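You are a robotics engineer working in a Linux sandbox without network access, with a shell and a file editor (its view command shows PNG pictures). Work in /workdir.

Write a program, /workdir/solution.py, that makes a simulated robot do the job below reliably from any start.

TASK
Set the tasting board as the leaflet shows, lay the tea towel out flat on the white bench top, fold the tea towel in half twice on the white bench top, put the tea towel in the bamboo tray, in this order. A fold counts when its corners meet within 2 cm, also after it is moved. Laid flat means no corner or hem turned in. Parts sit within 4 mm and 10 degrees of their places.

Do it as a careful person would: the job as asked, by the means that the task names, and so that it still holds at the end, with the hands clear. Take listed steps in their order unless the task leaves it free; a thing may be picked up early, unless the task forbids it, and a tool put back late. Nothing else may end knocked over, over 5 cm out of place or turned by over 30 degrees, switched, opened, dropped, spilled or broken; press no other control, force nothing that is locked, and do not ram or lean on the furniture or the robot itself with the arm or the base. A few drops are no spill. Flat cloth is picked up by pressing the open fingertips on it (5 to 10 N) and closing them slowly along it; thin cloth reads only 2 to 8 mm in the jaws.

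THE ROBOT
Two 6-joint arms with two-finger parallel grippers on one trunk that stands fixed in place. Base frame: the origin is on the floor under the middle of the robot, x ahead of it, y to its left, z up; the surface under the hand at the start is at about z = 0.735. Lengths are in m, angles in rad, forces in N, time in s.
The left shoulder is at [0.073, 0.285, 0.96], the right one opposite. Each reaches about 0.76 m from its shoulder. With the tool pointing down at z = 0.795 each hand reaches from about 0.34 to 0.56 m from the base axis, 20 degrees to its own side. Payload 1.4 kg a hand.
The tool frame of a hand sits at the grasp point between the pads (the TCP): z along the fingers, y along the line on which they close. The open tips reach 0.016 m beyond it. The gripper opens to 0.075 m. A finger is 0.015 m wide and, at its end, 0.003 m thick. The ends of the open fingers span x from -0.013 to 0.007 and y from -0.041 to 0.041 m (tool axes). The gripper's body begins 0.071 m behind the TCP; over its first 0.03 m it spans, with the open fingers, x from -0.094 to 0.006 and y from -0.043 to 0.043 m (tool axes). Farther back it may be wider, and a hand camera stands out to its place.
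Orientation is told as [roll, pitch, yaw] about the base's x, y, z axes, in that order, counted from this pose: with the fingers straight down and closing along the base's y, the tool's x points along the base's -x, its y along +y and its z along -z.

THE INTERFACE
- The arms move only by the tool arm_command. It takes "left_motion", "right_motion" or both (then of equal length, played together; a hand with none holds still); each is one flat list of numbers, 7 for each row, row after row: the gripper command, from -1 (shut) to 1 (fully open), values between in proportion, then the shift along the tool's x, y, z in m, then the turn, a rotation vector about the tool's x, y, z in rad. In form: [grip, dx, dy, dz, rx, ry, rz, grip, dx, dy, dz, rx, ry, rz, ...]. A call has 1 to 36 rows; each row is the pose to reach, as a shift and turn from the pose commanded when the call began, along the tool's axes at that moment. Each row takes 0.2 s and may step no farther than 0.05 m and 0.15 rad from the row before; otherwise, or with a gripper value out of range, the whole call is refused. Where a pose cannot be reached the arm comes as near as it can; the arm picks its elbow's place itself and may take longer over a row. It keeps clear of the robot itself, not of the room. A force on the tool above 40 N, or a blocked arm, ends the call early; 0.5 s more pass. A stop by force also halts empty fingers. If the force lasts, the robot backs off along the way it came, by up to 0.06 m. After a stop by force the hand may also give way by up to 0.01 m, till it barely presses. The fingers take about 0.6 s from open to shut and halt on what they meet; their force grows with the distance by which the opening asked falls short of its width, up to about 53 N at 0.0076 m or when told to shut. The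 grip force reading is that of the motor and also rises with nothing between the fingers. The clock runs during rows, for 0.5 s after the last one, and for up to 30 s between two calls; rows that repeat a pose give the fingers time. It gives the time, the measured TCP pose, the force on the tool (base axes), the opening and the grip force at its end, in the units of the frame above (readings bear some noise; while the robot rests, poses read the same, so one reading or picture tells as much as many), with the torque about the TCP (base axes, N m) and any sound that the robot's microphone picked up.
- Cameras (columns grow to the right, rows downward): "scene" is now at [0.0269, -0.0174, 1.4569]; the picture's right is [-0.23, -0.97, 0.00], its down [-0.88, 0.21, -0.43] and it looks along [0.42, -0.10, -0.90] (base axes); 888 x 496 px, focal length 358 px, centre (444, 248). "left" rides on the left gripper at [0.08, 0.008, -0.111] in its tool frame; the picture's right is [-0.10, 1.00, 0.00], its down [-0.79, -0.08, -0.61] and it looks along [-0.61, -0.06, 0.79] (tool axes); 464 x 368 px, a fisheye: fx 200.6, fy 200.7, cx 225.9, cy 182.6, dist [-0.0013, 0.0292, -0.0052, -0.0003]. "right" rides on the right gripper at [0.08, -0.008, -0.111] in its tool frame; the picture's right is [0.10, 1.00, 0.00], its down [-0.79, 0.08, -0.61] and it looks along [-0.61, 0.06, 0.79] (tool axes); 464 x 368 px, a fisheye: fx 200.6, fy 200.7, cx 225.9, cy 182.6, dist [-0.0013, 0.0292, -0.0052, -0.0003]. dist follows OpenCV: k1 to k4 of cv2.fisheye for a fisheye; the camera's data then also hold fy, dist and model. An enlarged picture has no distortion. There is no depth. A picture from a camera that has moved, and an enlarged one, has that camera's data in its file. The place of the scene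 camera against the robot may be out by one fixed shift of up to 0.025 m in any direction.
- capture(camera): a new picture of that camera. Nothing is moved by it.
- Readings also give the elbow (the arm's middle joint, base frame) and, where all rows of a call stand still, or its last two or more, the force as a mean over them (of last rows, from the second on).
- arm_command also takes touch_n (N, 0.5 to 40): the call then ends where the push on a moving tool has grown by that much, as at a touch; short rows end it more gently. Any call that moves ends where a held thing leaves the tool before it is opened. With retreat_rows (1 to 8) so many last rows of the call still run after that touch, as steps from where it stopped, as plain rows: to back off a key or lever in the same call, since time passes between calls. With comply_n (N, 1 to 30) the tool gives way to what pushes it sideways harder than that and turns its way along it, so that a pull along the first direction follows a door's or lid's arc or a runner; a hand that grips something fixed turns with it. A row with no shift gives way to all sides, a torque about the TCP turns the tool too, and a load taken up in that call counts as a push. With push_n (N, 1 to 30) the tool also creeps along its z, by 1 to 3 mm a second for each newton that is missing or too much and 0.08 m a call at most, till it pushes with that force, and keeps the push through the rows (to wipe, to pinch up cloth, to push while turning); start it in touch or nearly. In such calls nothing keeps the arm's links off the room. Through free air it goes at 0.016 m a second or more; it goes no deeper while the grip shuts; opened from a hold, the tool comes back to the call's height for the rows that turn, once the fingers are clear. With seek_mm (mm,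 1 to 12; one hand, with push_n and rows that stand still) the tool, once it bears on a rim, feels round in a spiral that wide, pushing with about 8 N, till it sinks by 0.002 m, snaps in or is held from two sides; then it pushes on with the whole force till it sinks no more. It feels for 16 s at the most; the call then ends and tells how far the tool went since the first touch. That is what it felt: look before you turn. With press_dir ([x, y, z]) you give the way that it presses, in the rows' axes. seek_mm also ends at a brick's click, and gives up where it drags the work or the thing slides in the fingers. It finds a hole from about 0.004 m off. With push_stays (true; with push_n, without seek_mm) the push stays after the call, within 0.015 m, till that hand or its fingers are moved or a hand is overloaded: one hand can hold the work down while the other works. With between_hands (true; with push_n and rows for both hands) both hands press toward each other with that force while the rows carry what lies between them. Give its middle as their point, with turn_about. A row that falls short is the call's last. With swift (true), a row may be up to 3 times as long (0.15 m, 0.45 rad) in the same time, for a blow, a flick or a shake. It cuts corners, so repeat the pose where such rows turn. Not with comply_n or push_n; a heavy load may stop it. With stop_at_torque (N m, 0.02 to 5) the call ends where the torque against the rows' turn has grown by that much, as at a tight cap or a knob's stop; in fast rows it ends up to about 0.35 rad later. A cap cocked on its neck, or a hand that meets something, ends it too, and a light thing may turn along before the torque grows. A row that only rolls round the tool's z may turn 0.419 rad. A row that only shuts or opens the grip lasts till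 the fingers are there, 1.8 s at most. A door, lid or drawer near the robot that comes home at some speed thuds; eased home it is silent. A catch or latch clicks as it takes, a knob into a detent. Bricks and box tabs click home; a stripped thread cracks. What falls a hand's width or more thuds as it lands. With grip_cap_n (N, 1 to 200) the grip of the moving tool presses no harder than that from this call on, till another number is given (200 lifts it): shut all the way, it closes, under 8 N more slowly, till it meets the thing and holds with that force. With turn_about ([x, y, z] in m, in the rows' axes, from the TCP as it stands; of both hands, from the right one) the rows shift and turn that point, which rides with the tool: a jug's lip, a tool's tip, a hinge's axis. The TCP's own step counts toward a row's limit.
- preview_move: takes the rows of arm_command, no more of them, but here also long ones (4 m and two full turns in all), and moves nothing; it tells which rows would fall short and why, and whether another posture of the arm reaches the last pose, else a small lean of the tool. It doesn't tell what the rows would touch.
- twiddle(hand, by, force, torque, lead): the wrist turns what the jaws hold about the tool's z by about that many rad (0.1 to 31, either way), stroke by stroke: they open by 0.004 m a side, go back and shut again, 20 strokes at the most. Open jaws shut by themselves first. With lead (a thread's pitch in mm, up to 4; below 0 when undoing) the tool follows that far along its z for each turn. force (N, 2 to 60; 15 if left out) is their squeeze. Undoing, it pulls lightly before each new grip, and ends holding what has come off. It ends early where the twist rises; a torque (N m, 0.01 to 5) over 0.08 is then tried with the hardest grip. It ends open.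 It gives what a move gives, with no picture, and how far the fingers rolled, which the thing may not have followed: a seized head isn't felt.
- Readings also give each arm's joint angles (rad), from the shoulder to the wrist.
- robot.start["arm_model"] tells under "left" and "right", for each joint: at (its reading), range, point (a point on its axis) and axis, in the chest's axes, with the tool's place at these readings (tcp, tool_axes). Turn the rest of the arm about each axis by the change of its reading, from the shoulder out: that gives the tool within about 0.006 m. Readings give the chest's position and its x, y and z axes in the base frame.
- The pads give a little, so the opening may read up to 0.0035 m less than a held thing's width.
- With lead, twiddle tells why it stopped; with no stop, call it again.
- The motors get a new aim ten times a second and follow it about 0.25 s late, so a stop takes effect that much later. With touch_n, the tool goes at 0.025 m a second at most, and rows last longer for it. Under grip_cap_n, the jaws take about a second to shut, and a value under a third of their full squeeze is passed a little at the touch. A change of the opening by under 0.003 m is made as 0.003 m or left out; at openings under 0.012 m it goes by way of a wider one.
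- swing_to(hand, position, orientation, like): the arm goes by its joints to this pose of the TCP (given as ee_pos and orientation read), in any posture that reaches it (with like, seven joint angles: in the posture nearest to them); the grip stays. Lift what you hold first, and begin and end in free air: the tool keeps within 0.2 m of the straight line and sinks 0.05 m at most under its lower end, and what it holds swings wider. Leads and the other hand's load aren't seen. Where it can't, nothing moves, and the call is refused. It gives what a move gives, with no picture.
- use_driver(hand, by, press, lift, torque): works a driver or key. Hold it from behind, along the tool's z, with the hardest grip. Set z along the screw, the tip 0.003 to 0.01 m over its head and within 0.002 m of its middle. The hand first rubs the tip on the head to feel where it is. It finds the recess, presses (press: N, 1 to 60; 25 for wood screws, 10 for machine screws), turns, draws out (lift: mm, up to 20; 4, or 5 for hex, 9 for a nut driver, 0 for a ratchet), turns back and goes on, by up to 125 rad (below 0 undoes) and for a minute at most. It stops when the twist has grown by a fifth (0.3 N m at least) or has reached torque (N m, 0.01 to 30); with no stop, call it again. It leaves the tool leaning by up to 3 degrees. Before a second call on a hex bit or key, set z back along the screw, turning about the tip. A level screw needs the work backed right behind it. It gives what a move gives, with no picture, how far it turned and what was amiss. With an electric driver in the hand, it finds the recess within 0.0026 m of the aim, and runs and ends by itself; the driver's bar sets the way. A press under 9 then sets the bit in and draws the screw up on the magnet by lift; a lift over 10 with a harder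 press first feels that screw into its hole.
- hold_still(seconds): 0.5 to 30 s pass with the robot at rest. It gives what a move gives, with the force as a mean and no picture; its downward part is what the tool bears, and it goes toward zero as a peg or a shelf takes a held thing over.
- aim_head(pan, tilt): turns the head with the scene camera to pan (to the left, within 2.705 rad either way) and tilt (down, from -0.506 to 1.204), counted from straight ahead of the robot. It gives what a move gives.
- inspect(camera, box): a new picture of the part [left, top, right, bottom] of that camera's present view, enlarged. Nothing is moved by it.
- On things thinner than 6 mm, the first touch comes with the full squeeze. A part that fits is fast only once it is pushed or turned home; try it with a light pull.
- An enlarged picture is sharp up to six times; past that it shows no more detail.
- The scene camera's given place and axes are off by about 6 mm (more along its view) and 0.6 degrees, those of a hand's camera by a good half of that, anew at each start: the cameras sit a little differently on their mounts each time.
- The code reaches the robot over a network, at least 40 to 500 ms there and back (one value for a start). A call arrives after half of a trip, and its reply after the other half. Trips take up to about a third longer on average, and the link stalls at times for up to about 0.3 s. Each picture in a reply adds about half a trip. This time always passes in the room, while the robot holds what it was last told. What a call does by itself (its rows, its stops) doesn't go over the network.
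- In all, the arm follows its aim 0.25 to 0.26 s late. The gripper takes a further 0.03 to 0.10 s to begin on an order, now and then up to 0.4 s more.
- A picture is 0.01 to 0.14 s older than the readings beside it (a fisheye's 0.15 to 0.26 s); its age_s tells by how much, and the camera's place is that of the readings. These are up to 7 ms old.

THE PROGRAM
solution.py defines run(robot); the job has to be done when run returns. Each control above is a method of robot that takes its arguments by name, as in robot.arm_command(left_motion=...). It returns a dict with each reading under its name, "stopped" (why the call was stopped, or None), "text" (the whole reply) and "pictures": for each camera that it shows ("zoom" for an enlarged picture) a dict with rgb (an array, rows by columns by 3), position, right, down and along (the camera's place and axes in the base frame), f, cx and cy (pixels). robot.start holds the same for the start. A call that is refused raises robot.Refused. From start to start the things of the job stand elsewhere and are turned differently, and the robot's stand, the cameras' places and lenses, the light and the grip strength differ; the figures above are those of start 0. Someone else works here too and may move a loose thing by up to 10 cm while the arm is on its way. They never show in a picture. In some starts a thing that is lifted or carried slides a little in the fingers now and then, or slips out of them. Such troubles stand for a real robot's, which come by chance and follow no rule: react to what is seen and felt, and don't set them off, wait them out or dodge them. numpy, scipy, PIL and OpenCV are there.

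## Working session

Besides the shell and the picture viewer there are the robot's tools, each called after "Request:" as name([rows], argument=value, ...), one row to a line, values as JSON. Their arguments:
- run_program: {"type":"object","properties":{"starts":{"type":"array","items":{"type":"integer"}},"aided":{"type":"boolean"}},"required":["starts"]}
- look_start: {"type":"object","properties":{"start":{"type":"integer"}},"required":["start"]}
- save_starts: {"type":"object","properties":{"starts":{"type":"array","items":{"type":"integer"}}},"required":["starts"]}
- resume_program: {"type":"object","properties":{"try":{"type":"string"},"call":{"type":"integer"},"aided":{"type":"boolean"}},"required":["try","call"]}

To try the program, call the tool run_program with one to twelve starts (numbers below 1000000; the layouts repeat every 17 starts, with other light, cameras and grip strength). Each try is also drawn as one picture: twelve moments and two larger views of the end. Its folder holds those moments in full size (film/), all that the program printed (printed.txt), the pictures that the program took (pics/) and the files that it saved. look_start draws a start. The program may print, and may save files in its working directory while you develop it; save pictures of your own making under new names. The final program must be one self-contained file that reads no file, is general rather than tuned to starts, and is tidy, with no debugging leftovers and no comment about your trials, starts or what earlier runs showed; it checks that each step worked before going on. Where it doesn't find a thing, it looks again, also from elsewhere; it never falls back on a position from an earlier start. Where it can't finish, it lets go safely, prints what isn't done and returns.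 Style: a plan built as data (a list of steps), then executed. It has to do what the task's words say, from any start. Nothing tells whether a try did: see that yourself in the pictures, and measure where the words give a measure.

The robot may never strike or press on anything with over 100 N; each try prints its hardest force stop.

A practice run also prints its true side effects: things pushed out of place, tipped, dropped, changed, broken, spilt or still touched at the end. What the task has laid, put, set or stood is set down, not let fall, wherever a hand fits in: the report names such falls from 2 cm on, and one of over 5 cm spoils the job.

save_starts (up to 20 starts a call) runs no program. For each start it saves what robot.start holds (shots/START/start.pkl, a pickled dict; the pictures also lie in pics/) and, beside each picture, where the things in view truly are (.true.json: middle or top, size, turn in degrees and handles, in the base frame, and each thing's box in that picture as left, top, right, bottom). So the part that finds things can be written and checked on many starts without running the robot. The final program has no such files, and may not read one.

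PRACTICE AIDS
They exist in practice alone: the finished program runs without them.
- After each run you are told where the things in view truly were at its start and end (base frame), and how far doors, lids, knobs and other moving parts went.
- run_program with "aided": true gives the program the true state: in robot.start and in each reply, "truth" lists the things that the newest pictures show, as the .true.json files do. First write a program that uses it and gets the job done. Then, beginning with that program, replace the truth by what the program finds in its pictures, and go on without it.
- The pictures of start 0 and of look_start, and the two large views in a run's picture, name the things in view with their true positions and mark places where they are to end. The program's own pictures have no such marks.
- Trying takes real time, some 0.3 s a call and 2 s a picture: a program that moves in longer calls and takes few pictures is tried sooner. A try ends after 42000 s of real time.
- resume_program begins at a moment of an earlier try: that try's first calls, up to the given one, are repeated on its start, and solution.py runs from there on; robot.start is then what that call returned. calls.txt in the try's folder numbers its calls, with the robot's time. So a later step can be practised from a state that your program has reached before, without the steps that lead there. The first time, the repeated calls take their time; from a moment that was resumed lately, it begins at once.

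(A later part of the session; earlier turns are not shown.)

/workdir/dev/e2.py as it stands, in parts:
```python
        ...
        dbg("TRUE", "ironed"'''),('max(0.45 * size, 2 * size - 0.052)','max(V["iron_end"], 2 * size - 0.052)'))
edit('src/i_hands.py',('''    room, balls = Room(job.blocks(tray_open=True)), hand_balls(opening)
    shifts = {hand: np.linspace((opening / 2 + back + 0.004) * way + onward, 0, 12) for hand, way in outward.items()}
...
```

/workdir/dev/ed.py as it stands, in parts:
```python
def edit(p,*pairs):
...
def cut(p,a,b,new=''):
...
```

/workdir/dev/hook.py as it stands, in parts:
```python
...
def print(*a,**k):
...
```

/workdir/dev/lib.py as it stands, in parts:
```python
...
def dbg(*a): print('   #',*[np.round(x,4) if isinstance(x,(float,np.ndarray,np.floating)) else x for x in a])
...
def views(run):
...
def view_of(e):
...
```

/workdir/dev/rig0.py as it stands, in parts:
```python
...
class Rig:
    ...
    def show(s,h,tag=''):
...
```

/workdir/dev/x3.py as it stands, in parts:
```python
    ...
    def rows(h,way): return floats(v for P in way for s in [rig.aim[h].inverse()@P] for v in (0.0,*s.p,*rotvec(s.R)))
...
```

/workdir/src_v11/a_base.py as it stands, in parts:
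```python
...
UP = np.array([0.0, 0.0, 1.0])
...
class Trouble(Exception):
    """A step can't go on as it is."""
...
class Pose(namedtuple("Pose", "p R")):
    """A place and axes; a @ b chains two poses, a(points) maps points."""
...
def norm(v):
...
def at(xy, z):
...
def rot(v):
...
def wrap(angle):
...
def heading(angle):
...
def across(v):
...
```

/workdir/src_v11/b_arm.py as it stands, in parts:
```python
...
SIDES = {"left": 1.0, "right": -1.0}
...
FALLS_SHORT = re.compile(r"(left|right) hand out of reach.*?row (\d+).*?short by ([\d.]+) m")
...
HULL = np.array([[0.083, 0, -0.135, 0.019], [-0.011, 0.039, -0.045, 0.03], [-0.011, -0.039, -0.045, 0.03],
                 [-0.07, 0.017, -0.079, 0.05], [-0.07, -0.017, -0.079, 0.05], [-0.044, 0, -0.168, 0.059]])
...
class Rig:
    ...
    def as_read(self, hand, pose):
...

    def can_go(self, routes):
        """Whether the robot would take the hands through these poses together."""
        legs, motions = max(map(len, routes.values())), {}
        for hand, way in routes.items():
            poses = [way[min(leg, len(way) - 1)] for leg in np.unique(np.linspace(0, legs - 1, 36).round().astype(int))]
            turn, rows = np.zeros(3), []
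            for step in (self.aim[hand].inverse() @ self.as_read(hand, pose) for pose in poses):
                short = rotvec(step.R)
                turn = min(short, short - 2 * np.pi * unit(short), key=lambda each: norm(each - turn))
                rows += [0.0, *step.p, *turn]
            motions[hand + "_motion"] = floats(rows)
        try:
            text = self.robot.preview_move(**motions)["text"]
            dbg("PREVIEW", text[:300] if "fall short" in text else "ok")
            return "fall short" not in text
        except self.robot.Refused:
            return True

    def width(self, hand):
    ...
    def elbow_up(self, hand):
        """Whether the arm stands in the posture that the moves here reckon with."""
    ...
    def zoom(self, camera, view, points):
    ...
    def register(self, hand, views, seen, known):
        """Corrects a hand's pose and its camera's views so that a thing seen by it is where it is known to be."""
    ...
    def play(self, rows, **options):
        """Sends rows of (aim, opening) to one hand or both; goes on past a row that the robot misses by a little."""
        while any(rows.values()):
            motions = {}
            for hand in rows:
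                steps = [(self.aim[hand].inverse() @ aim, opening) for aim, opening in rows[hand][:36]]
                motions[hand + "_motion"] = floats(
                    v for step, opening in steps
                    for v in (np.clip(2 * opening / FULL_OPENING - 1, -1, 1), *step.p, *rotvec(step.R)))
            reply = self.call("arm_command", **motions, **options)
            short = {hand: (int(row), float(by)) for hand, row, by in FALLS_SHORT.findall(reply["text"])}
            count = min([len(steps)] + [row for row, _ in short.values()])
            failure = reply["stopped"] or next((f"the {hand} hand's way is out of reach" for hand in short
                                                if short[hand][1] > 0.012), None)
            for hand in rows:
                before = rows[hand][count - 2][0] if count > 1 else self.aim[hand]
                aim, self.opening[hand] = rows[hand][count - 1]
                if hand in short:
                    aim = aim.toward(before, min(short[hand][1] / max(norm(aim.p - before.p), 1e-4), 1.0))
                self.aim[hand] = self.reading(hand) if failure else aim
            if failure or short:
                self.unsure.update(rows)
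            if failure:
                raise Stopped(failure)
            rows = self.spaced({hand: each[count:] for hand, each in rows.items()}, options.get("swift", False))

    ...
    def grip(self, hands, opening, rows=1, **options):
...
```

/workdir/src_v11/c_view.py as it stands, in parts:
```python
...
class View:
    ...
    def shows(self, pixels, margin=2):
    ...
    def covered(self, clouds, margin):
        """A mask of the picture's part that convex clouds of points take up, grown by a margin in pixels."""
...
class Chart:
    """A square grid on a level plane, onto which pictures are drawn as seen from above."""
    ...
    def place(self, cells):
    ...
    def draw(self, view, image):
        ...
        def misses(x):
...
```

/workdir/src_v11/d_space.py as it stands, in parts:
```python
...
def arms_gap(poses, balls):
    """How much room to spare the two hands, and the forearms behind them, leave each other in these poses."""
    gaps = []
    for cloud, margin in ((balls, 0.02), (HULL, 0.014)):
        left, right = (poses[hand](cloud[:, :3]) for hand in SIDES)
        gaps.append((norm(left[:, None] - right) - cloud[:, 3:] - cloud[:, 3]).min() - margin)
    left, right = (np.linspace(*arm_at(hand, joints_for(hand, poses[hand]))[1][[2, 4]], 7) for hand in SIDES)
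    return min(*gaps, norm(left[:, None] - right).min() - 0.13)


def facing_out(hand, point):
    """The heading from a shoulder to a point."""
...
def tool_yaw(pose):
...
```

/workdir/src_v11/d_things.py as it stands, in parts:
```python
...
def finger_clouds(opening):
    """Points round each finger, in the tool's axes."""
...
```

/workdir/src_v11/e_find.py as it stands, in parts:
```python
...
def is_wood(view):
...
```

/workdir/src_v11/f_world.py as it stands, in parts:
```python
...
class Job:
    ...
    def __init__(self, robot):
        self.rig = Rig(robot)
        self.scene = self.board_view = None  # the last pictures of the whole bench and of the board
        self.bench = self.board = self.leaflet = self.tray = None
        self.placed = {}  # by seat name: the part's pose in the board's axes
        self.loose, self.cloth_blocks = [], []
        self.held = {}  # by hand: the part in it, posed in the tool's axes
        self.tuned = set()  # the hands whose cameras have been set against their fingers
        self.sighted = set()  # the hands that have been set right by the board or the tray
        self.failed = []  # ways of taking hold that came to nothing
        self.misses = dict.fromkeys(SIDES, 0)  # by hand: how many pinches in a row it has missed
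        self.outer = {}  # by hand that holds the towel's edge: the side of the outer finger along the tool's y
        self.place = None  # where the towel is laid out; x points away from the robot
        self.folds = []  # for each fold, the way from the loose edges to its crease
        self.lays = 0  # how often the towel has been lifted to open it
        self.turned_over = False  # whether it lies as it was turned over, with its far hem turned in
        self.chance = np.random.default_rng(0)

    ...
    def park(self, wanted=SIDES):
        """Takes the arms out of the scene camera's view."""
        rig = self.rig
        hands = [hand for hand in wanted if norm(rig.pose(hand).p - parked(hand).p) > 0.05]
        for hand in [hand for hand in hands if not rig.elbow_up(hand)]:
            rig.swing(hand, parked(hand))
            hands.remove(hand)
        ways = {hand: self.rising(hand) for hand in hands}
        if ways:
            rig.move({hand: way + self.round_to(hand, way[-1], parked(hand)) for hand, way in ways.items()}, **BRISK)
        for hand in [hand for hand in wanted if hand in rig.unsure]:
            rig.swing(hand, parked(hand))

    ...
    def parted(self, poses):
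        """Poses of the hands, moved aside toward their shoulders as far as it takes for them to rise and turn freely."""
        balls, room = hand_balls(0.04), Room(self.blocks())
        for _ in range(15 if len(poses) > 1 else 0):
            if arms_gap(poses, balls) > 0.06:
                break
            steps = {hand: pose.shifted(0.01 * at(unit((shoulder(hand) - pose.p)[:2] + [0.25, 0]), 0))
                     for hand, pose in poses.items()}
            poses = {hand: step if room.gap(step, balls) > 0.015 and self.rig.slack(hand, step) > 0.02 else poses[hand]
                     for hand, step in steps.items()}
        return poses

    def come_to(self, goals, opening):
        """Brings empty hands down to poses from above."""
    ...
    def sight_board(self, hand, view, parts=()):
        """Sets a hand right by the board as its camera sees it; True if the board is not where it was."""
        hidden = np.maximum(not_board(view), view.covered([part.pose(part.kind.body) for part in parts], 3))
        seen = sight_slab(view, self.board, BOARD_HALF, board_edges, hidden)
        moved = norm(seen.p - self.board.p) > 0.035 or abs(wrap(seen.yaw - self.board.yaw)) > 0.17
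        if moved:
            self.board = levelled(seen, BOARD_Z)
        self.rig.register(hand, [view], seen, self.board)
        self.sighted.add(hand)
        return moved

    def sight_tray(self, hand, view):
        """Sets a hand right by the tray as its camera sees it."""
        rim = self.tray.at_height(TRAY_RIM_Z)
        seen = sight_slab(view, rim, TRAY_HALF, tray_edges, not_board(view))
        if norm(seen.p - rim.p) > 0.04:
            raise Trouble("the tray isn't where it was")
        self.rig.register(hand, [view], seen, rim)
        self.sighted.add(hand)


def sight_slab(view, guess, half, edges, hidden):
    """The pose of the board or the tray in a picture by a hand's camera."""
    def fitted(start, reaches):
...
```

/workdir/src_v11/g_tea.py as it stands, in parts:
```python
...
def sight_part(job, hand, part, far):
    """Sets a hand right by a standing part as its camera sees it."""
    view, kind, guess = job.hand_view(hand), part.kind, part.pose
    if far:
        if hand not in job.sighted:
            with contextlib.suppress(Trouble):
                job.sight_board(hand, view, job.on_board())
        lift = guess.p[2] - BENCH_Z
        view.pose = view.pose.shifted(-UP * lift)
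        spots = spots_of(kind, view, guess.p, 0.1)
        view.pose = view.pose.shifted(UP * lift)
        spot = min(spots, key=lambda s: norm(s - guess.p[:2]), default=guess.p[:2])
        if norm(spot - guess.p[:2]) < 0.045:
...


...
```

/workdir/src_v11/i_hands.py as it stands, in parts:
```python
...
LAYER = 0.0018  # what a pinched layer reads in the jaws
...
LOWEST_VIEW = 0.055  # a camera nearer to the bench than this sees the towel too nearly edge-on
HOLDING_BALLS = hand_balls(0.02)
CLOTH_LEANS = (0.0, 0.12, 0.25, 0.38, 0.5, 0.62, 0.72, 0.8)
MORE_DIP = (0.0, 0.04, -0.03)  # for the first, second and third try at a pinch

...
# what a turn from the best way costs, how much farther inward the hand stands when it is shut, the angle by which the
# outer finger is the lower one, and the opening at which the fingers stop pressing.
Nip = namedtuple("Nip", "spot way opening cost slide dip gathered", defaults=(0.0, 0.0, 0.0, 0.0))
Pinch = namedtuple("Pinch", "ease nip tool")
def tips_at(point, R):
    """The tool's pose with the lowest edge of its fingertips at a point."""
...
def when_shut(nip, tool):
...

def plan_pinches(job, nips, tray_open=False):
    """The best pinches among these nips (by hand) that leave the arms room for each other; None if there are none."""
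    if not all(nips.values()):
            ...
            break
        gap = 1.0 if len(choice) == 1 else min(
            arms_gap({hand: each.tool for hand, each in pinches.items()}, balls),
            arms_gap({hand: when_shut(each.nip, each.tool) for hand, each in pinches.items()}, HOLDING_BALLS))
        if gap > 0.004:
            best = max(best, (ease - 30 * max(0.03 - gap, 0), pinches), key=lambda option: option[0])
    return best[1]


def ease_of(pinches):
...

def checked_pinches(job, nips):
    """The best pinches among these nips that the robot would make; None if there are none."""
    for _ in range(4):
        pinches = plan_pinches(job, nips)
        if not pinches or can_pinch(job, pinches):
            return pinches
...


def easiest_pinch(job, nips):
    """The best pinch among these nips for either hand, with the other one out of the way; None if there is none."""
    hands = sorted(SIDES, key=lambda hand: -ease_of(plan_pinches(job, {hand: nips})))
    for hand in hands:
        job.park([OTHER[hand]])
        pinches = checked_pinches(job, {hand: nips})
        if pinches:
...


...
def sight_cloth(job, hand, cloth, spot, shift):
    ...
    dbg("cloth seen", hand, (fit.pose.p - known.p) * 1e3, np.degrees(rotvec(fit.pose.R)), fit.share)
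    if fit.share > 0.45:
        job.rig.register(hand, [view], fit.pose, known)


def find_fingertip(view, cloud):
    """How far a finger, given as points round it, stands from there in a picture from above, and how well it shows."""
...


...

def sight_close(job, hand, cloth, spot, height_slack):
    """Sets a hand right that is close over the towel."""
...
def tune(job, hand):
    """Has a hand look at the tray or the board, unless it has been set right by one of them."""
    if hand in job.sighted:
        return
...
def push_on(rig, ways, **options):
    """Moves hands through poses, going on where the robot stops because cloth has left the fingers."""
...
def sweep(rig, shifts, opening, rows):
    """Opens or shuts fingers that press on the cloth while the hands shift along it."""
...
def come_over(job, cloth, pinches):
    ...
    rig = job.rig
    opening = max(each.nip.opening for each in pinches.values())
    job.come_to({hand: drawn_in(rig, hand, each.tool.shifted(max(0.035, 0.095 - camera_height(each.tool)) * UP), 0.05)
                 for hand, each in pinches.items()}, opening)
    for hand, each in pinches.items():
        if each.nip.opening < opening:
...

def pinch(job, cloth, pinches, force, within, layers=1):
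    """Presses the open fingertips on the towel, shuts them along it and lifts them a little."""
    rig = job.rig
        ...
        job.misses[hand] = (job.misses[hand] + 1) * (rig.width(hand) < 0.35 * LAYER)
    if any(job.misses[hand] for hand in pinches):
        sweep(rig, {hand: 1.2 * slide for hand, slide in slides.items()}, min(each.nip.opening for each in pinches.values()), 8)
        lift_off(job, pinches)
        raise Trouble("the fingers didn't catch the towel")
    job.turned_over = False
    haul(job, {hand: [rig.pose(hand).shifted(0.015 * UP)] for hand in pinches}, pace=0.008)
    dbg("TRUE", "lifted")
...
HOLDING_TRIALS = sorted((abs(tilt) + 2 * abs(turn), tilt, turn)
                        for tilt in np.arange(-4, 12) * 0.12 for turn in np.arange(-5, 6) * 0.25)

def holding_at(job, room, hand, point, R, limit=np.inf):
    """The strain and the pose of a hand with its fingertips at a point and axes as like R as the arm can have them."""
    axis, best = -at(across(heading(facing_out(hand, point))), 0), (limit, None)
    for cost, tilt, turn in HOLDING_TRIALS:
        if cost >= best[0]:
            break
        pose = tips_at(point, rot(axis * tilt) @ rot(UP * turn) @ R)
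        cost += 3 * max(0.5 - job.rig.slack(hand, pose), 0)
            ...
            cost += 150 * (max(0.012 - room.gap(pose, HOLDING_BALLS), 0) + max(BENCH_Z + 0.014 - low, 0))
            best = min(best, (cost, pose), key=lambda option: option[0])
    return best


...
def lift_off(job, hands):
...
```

```bash
cd /workdir/dev; cat ed.py; cat > e1.py <<'E'
from ed import *
edit('src/b_arm.py',
('''short by ([\\d.]+) m")''','''short by ([\\d.]+) m(?: and ([\\d.]+) rad)?")'''),
('''    def can_go(self, routes):''','''    def gap(self, poses, balls):
        """The room that the arms leave each other in these poses, truly and as the robot has them."""
        return min(arms_gap(poses, balls), arms_gap({hand: self.as_read(hand, poses[hand]) for hand in SIDES}, balls))

    def can_go(self, routes):'''),
('''        while any(rows.values()):
            motions = {}''','''        shortfalls = 0
        while any(rows.values()):
            motions = {}'''),
('''            short = {hand: (int(row), float(by)) for hand, row, by in FALLS_SHORT.findall(reply["text"])}
            count = min([len(steps)] + [row for row, _ in short.values()])
            failure = reply["stopped"] or next((f"the {hand} hand's way is out of reach" for hand in short
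                                                if short[hand][1] > 0.012), None)''',
'''            short = {hand: (int(row), float(by), float(angle or 0)) for hand, row, by, angle in FALLS_SHORT.findall(reply["text"])}
            count, shortfalls = min([len(steps)] + [row for row, _, _ in short.values()]), shortfalls + bool(short)
            failure = reply["stopped"] or next((f"the {hand} hand's way is out of reach" for hand, (_, by, angle) in short.items()
                                                if by > 0.012 or angle > 0.12 or shortfalls > 8), None)'''))
edit('src/d_space.py',
('((balls, 0.02), (HULL, 0.014))','((balls, 0.03), (HULL, 0.016))'),('.min() - 0.13)','.min() - 0.15)'))
edit('src/f_world.py',
('''        self.sighted = set()  # the hands that have been set right by the board or the tray
''','''        self.offsets = {}  # by hand: its offset as set by the board or the tray, and at each good pinch since then
'''),
('''        self.rig.register(hand, [view], seen, self.board)
        self.sighted.add(hand)''','''        self.rig.register(hand, [view], seen, self.board)
        self.offsets[hand] = [self.rig.offset[hand]]'''),
('''        self.rig.register(hand, [view], seen, rim)
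        self.sighted.add(hand)''','''        self.rig.register(hand, [view], seen, rim)
        self.offsets[hand] = [self.rig.offset[hand]]

    def stray(self, hand):
        """How far a hand's offset is from its usual one."""
        return self.rig.offset[hand] - np.median(self.offsets[hand], 0)'''),
('if arms_gap(poses, balls) > 0.06:','if self.rig.gap(poses, balls) > 0.05:'),
('''        self.turned_over = False''','''        self.setbacks = 0  # how many of these lays in a row came to nothing
        self.mended = {}  # by the number of a flaw in the towel: how large it was at the last try to mend it
        self.turned_over = False'''),
('''        for hand in [hand for hand in hands if not rig.elbow_up(hand)]:''','''        for hand in [hand for hand in hands if hand not in self.held and rig.opening[hand] < 0.001]:
            rig.grip([hand], 0.036)
        for hand in [hand for hand in hands if not rig.elbow_up(hand)]:'''))
edit('src/g_tea.py',('job.sighted','job.offsets'))
edit('src/i_hands.py',
('MORE_DIP = (0.0, 0.04, -0.03)','MORE_DIP = (0.0, -0.04, 0.03)'),
('''def plan_pinches(job, nips, tray_open=False):''','''def plan_pinches(job, nips, tray_open=False, spare=0.0):'''),
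('''        gap = 1.0 if len(choice) == 1 else min(
            arms_gap({hand: each.tool for hand, each in pinches.items()}, balls),
            arms_gap({hand: when_shut(each.nip, each.tool) for hand, each in pinches.items()}, HOLDING_BALLS))
        if gap > 0.004:
            best = max(best, (ease - 30 * max(0.03 - gap, 0), pinches), key=lambda option: option[0])''',
'''        gap = 1.0 if len(choice) == 1 else job.rig.gap({hand: each.tool for hand, each in pinches.items()}, balls) - spare
        if 0.004 < gap < 1 and choice[0].nip.slide:
            gap = min(gap, job.rig.gap({hand: when_shut(each.nip, each.tool) for hand, each in pinches.items()}, HOLDING_BALLS))
        if gap > 0.004:
            best = max(best, (ease - 30 * max(0.025 - gap, 0), pinches), key=lambda option: option[0])'''),
('''def checked_pinches(job, nips):''','''def checked_pinches(job, nips, **options):'''),
('''        pinches = plan_pinches(job, nips)
        if not pinches or''','''        pinches = plan_pinches(job, nips, **options)
        if not pinches or'''),
('''def easiest_pinch(job, nips):''','''def easiest_pinch(job, nips, **options):'''),
('''-ease_of(plan_pinches(job, {hand: nips})))''','''-ease_of(plan_pinches(job, {hand: nips}, **options)))'''),
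('''checked_pinches(job, {hand: nips})''','''checked_pinches(job, {hand: nips}, **options)'''),
('''    if fit.share > 0.45:
''','''    if fit.share > 0.45 and norm((job.stray(hand) + known.p - fit.pose.p)[:2]) < MOST_STRAY:
'''),
('''HOLDING_BALLS =''','''MOST_STRAY = 0.022  # a sighting that puts a hand farther than this from its usual offset is mistaken
HOLDING_BALLS ='''),
('''    if hand in job.sighted:''','''    if hand in job.offsets:'''),
('''    opening = max(each.nip.opening for each in pinches.values())
    job.come_to(''','''    opening = max(each.nip.opening for each in pinches.values())
    for hand in pinches:
        rig.offset[hand] = rig.offset[hand] - job.stray(hand)
    job.come_to('''),
('''def pinch(job, cloth, pinches, force, within, layers=1):
    """Presses the open fingertips on the towel, shuts them along it and lifts them a little."""''',
'''def pinch(job, cloth, pinches, force, within, layers=1):
    """Presses the open fingertips on the towel, shuts them along it and lifts them a little."""'''),
('''    if any(job.misses[hand] for hand in pinches):
        sweep(rig, {hand: 1.2 * slide for hand, slide in slides.items()}, min(each.nip.opening for each in pinches.values()), 8)
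        lift_off(job, pinches)
        raise Trouble("the fingers didn't catch the towel")
    job.turned_over = False
''','''    if not all(each.nip.bite[0] < rig.width(hand) / LAYER < each.nip.bite[1] for hand, each in pinches.items()):
        if gathered:
            push_on(rig, {hand: [rig.pose(hand)] for hand in pinches}, press=0.6 * force)
        sweep(rig, {hand: 1.2 * slide for hand, slide in slides.items()}, max(each.nip.opening for each in pinches.values()), 8)
        dbg("TRUE", "undone")
        lift_off(job, pinches)
        raise Trouble("the fingers didn't get a good hold of the towel")
    job.turned_over = False
    for hand in pinches:
        job.offsets[hand].append(rig.offset[hand])
'''),
('''# outer finger is the lower one, and the opening at which the fingers stop pressing.
Nip = namedtuple("Nip", "spot way opening cost slide dip gathered", defaults=(0.0, 0.0, 0.0, 0.0))''',
'''# outer finger is the lower one, the opening at which the fingers stop pressing, and the range of layers for a good hold.
Nip = namedtuple("Nip", "spot way opening cost slide dip gathered bite", defaults=(0.0, 0.0, 0.0, 0.0, (0.35, np.inf)))'''),
('''    axis, best = -at(across(heading(facing_out(hand, point))), 0), (limit, None)
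    for cost, tilt, turn in HOLDING_TRIALS:
        if cost >= best[0]:
            break
        pose = tips_at(point, rot(axis * tilt) @ rot(UP * turn) @ R)''',
'''    now, out, best = job.rig.pose(hand), facing_out(hand, point), (np.inf, None)
    axis, rolled = -at(across(heading(out)), 0), wrap(tool_yaw(now) - facing_out(hand, now.p))
    rolled += wrap(tool_yaw(Pose(point, R)) - out - rolled)
    too_far = rolled - np.clip(rolled, -2.2, 2.2)  # the wrist can't roll on round the back
    for cost, tilt, turn in HOLDING_TRIALS:
        if cost >= best[0]:
            break
        pose = tips_at(point, rot(axis * tilt) @ rot(UP * (turn - too_far)) @ R)'''),
('''def holding_at(job, room, hand, point, R, limit=np.inf):''','''def holding_at(job, room, hand, point, R):'''),
('''            best = min(best, (cost, pose), key=lambda option: option[0])
    return best
''','''            best = min(best, (cost, pose), key=lambda option: option[0])
    return best[0] + 2 * abs(too_far), best[1]
'''))
cut('src/i_hands.py','def find_fingertip','def sight_close','''def find_fingertip(view, clouds, expected):
    """How far a fingertip stands from where it is thought to be in a picture from above, and how well it shows.

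    The hand is given as clouds of points round its parts, that finger first."""
    tip = clouds[0][:4].mean(0)
    chart = Chart(tip, 0.05, 0.0005, tip[2])
    finger, hand = (chart.draw(view, view.covered(parts, 0)) > 0.5 for parts in (clouds[:1], clouds))
    near = norm(chart.points - tip) < 0.016
    inside, around = finger & near, ~hand & near
    if not inside.any() or around.sum() < 0.5 * near.sum():
        return np.zeros(3), 0.0
    brightest = min(np.percentile(chart.draw(view, view.light)[finger], 40) + 0.22, 0.6)
    dark = chart.draw(view, (view.teal < 0.78 * np.percentile(view.teal, 90)) & (view.light < brightest) & ~is_wood(view))
    score = cv2.filter2D(dark, -1, inside / inside.sum() - around / around.sum())
    stray = norm((chart.points - tip - expected)[..., :2]) / MOST_STRAY
    column, row = cv2.minMaxLoc(score - 0.3 * stray ** 2)[3]
    return at(chart.place([column, row]) - tip[:2], 0), score[row, column] * (stray[row, column] < 1)


def sight_tips(job, hand):
    """Sets a hand right by its nearer fingertip as the scene camera sees it; False if that doesn't show."""
    rig, tool = job.rig, job.rig.pose(hand)
    fingers = [tool(cloud) for cloud in finger_clouds(rig.width(hand) - 0.002)]  # the rim mirrors the towel
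    finger = min(fingers, key=lambda each: norm(each[0] - job.scene.pose.p))
    body = tool(list(itertools.product((-0.094, 0.006), (-0.043, 0.043), (-0.071, -0.1))))
    view = rig.zoom("scene", job.scene, finger[0] + 0.06 * np.concatenate([np.eye(3), -np.eye(3)]))
    shift, score = find_fingertip(view, [finger, body], -job.stray(hand))
    dbg("tip seen", hand, shift * 1e3, score, (job.stray(hand) + shift) * 1e3)
    if score > 0.7:
        rig.offset[hand] = rig.offset[hand] + shift
    return score > 0.7


''')
E
python3 e1.py; cat > t72.py <<'E'
from lib import *
import time
for run in sys.argv[1:]:
  V=views(run+'*'); d=glob.glob(f'../runs/{run}*')[0]; out=[]
  for l in open(d+'/dbg.txt'):
    m=re.match(r' *(\d+) +[\d.]+ tip seen (\w+) \[(.*?)\] ([-\d.]+)',l)
    if not m: continue
    e=V[int(m[1])]; h=m[2]; v=view_of(e); T=Pose(*e['tools'][h]); cl=min([T(c) for c in finger_clouds(e['state'][h+'_gripper_width']-.002)],key=lambda c:norm(c[0]-v.pose.p)); old=np.array(m[3].split(),float)/1e3
    body=T(list(itertools.product((-0.094, 0.006), (-0.043, 0.043), (-0.071, -0.1)))); t=time.time()
    R=[find_fingertip(v,[cl,body],old+at(0.012*heading(a),0)) for a in (0,1.57,3.14,4.7)]
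    out.append(f"{m[1]}:{m[4][:4]}>{R[0][1]:.2f} {max(norm(r[0]-old) for r in R)*1e3:.1f}")
  print(run,*out[::2],(time.time()-t)/4,sep=' | ')
E
python3 t72.py 057 059 060
```

```text
def edit(p,*pairs):
    p='/workdir/'+p; s=open(p).read()
    for a,b in pairs:
        assert s.count(a)==1,(p,a[:60],s.count(a))
        s=s.replace(a,b)
    open(p,'w').write(s)
def cut(p,a,b,new=''):
    p='/workdir/'+p; s=open(p).read(); i=s.index(a); j=s.index(b,i) if b else len(s); open(p,'w').write(s[:i]+new+s[j:])
057 | 12:0.91>0.96 0.7 | 24:0.88>0.89 0.5 | 42:0.96>0.97 0.5 | 46:0.95>0.96 0.5 | 50:0.96>0.96 0.5 | 0.016665756702423096
059 | 15:0.55>0.00 1.1 | 35:0.96>0.97 0.5 | 39:0.96>0.96 0.5 | 60:0.89>0.00 3.4 | 86:0.95>0.97 0.5 | 90:0.95>0.96 0.7 | 94:0.96>0.97 0.5 | 98:0.96>0.97 0.7 | 127:0.90>0.90 1.6 | 139:0.79>0.78 1.5 | 154:0.93>0.93 1.1 | 172:0.95>0.95 0.7 | 176:0.95>0.95 0.7 | 180:0.95>0.96 0.5 | 184:0.95>0.95 0.5 | 213:0.92>0.93 0.5 | 0.016042888164520264
060 | 14:0.94>0.00 8.5 | 18:0.95>0.00 0.5 | 47:0.66>0.59 18.9 | 53:0.77>0.76 2.0 | 0.005172669887542725
```

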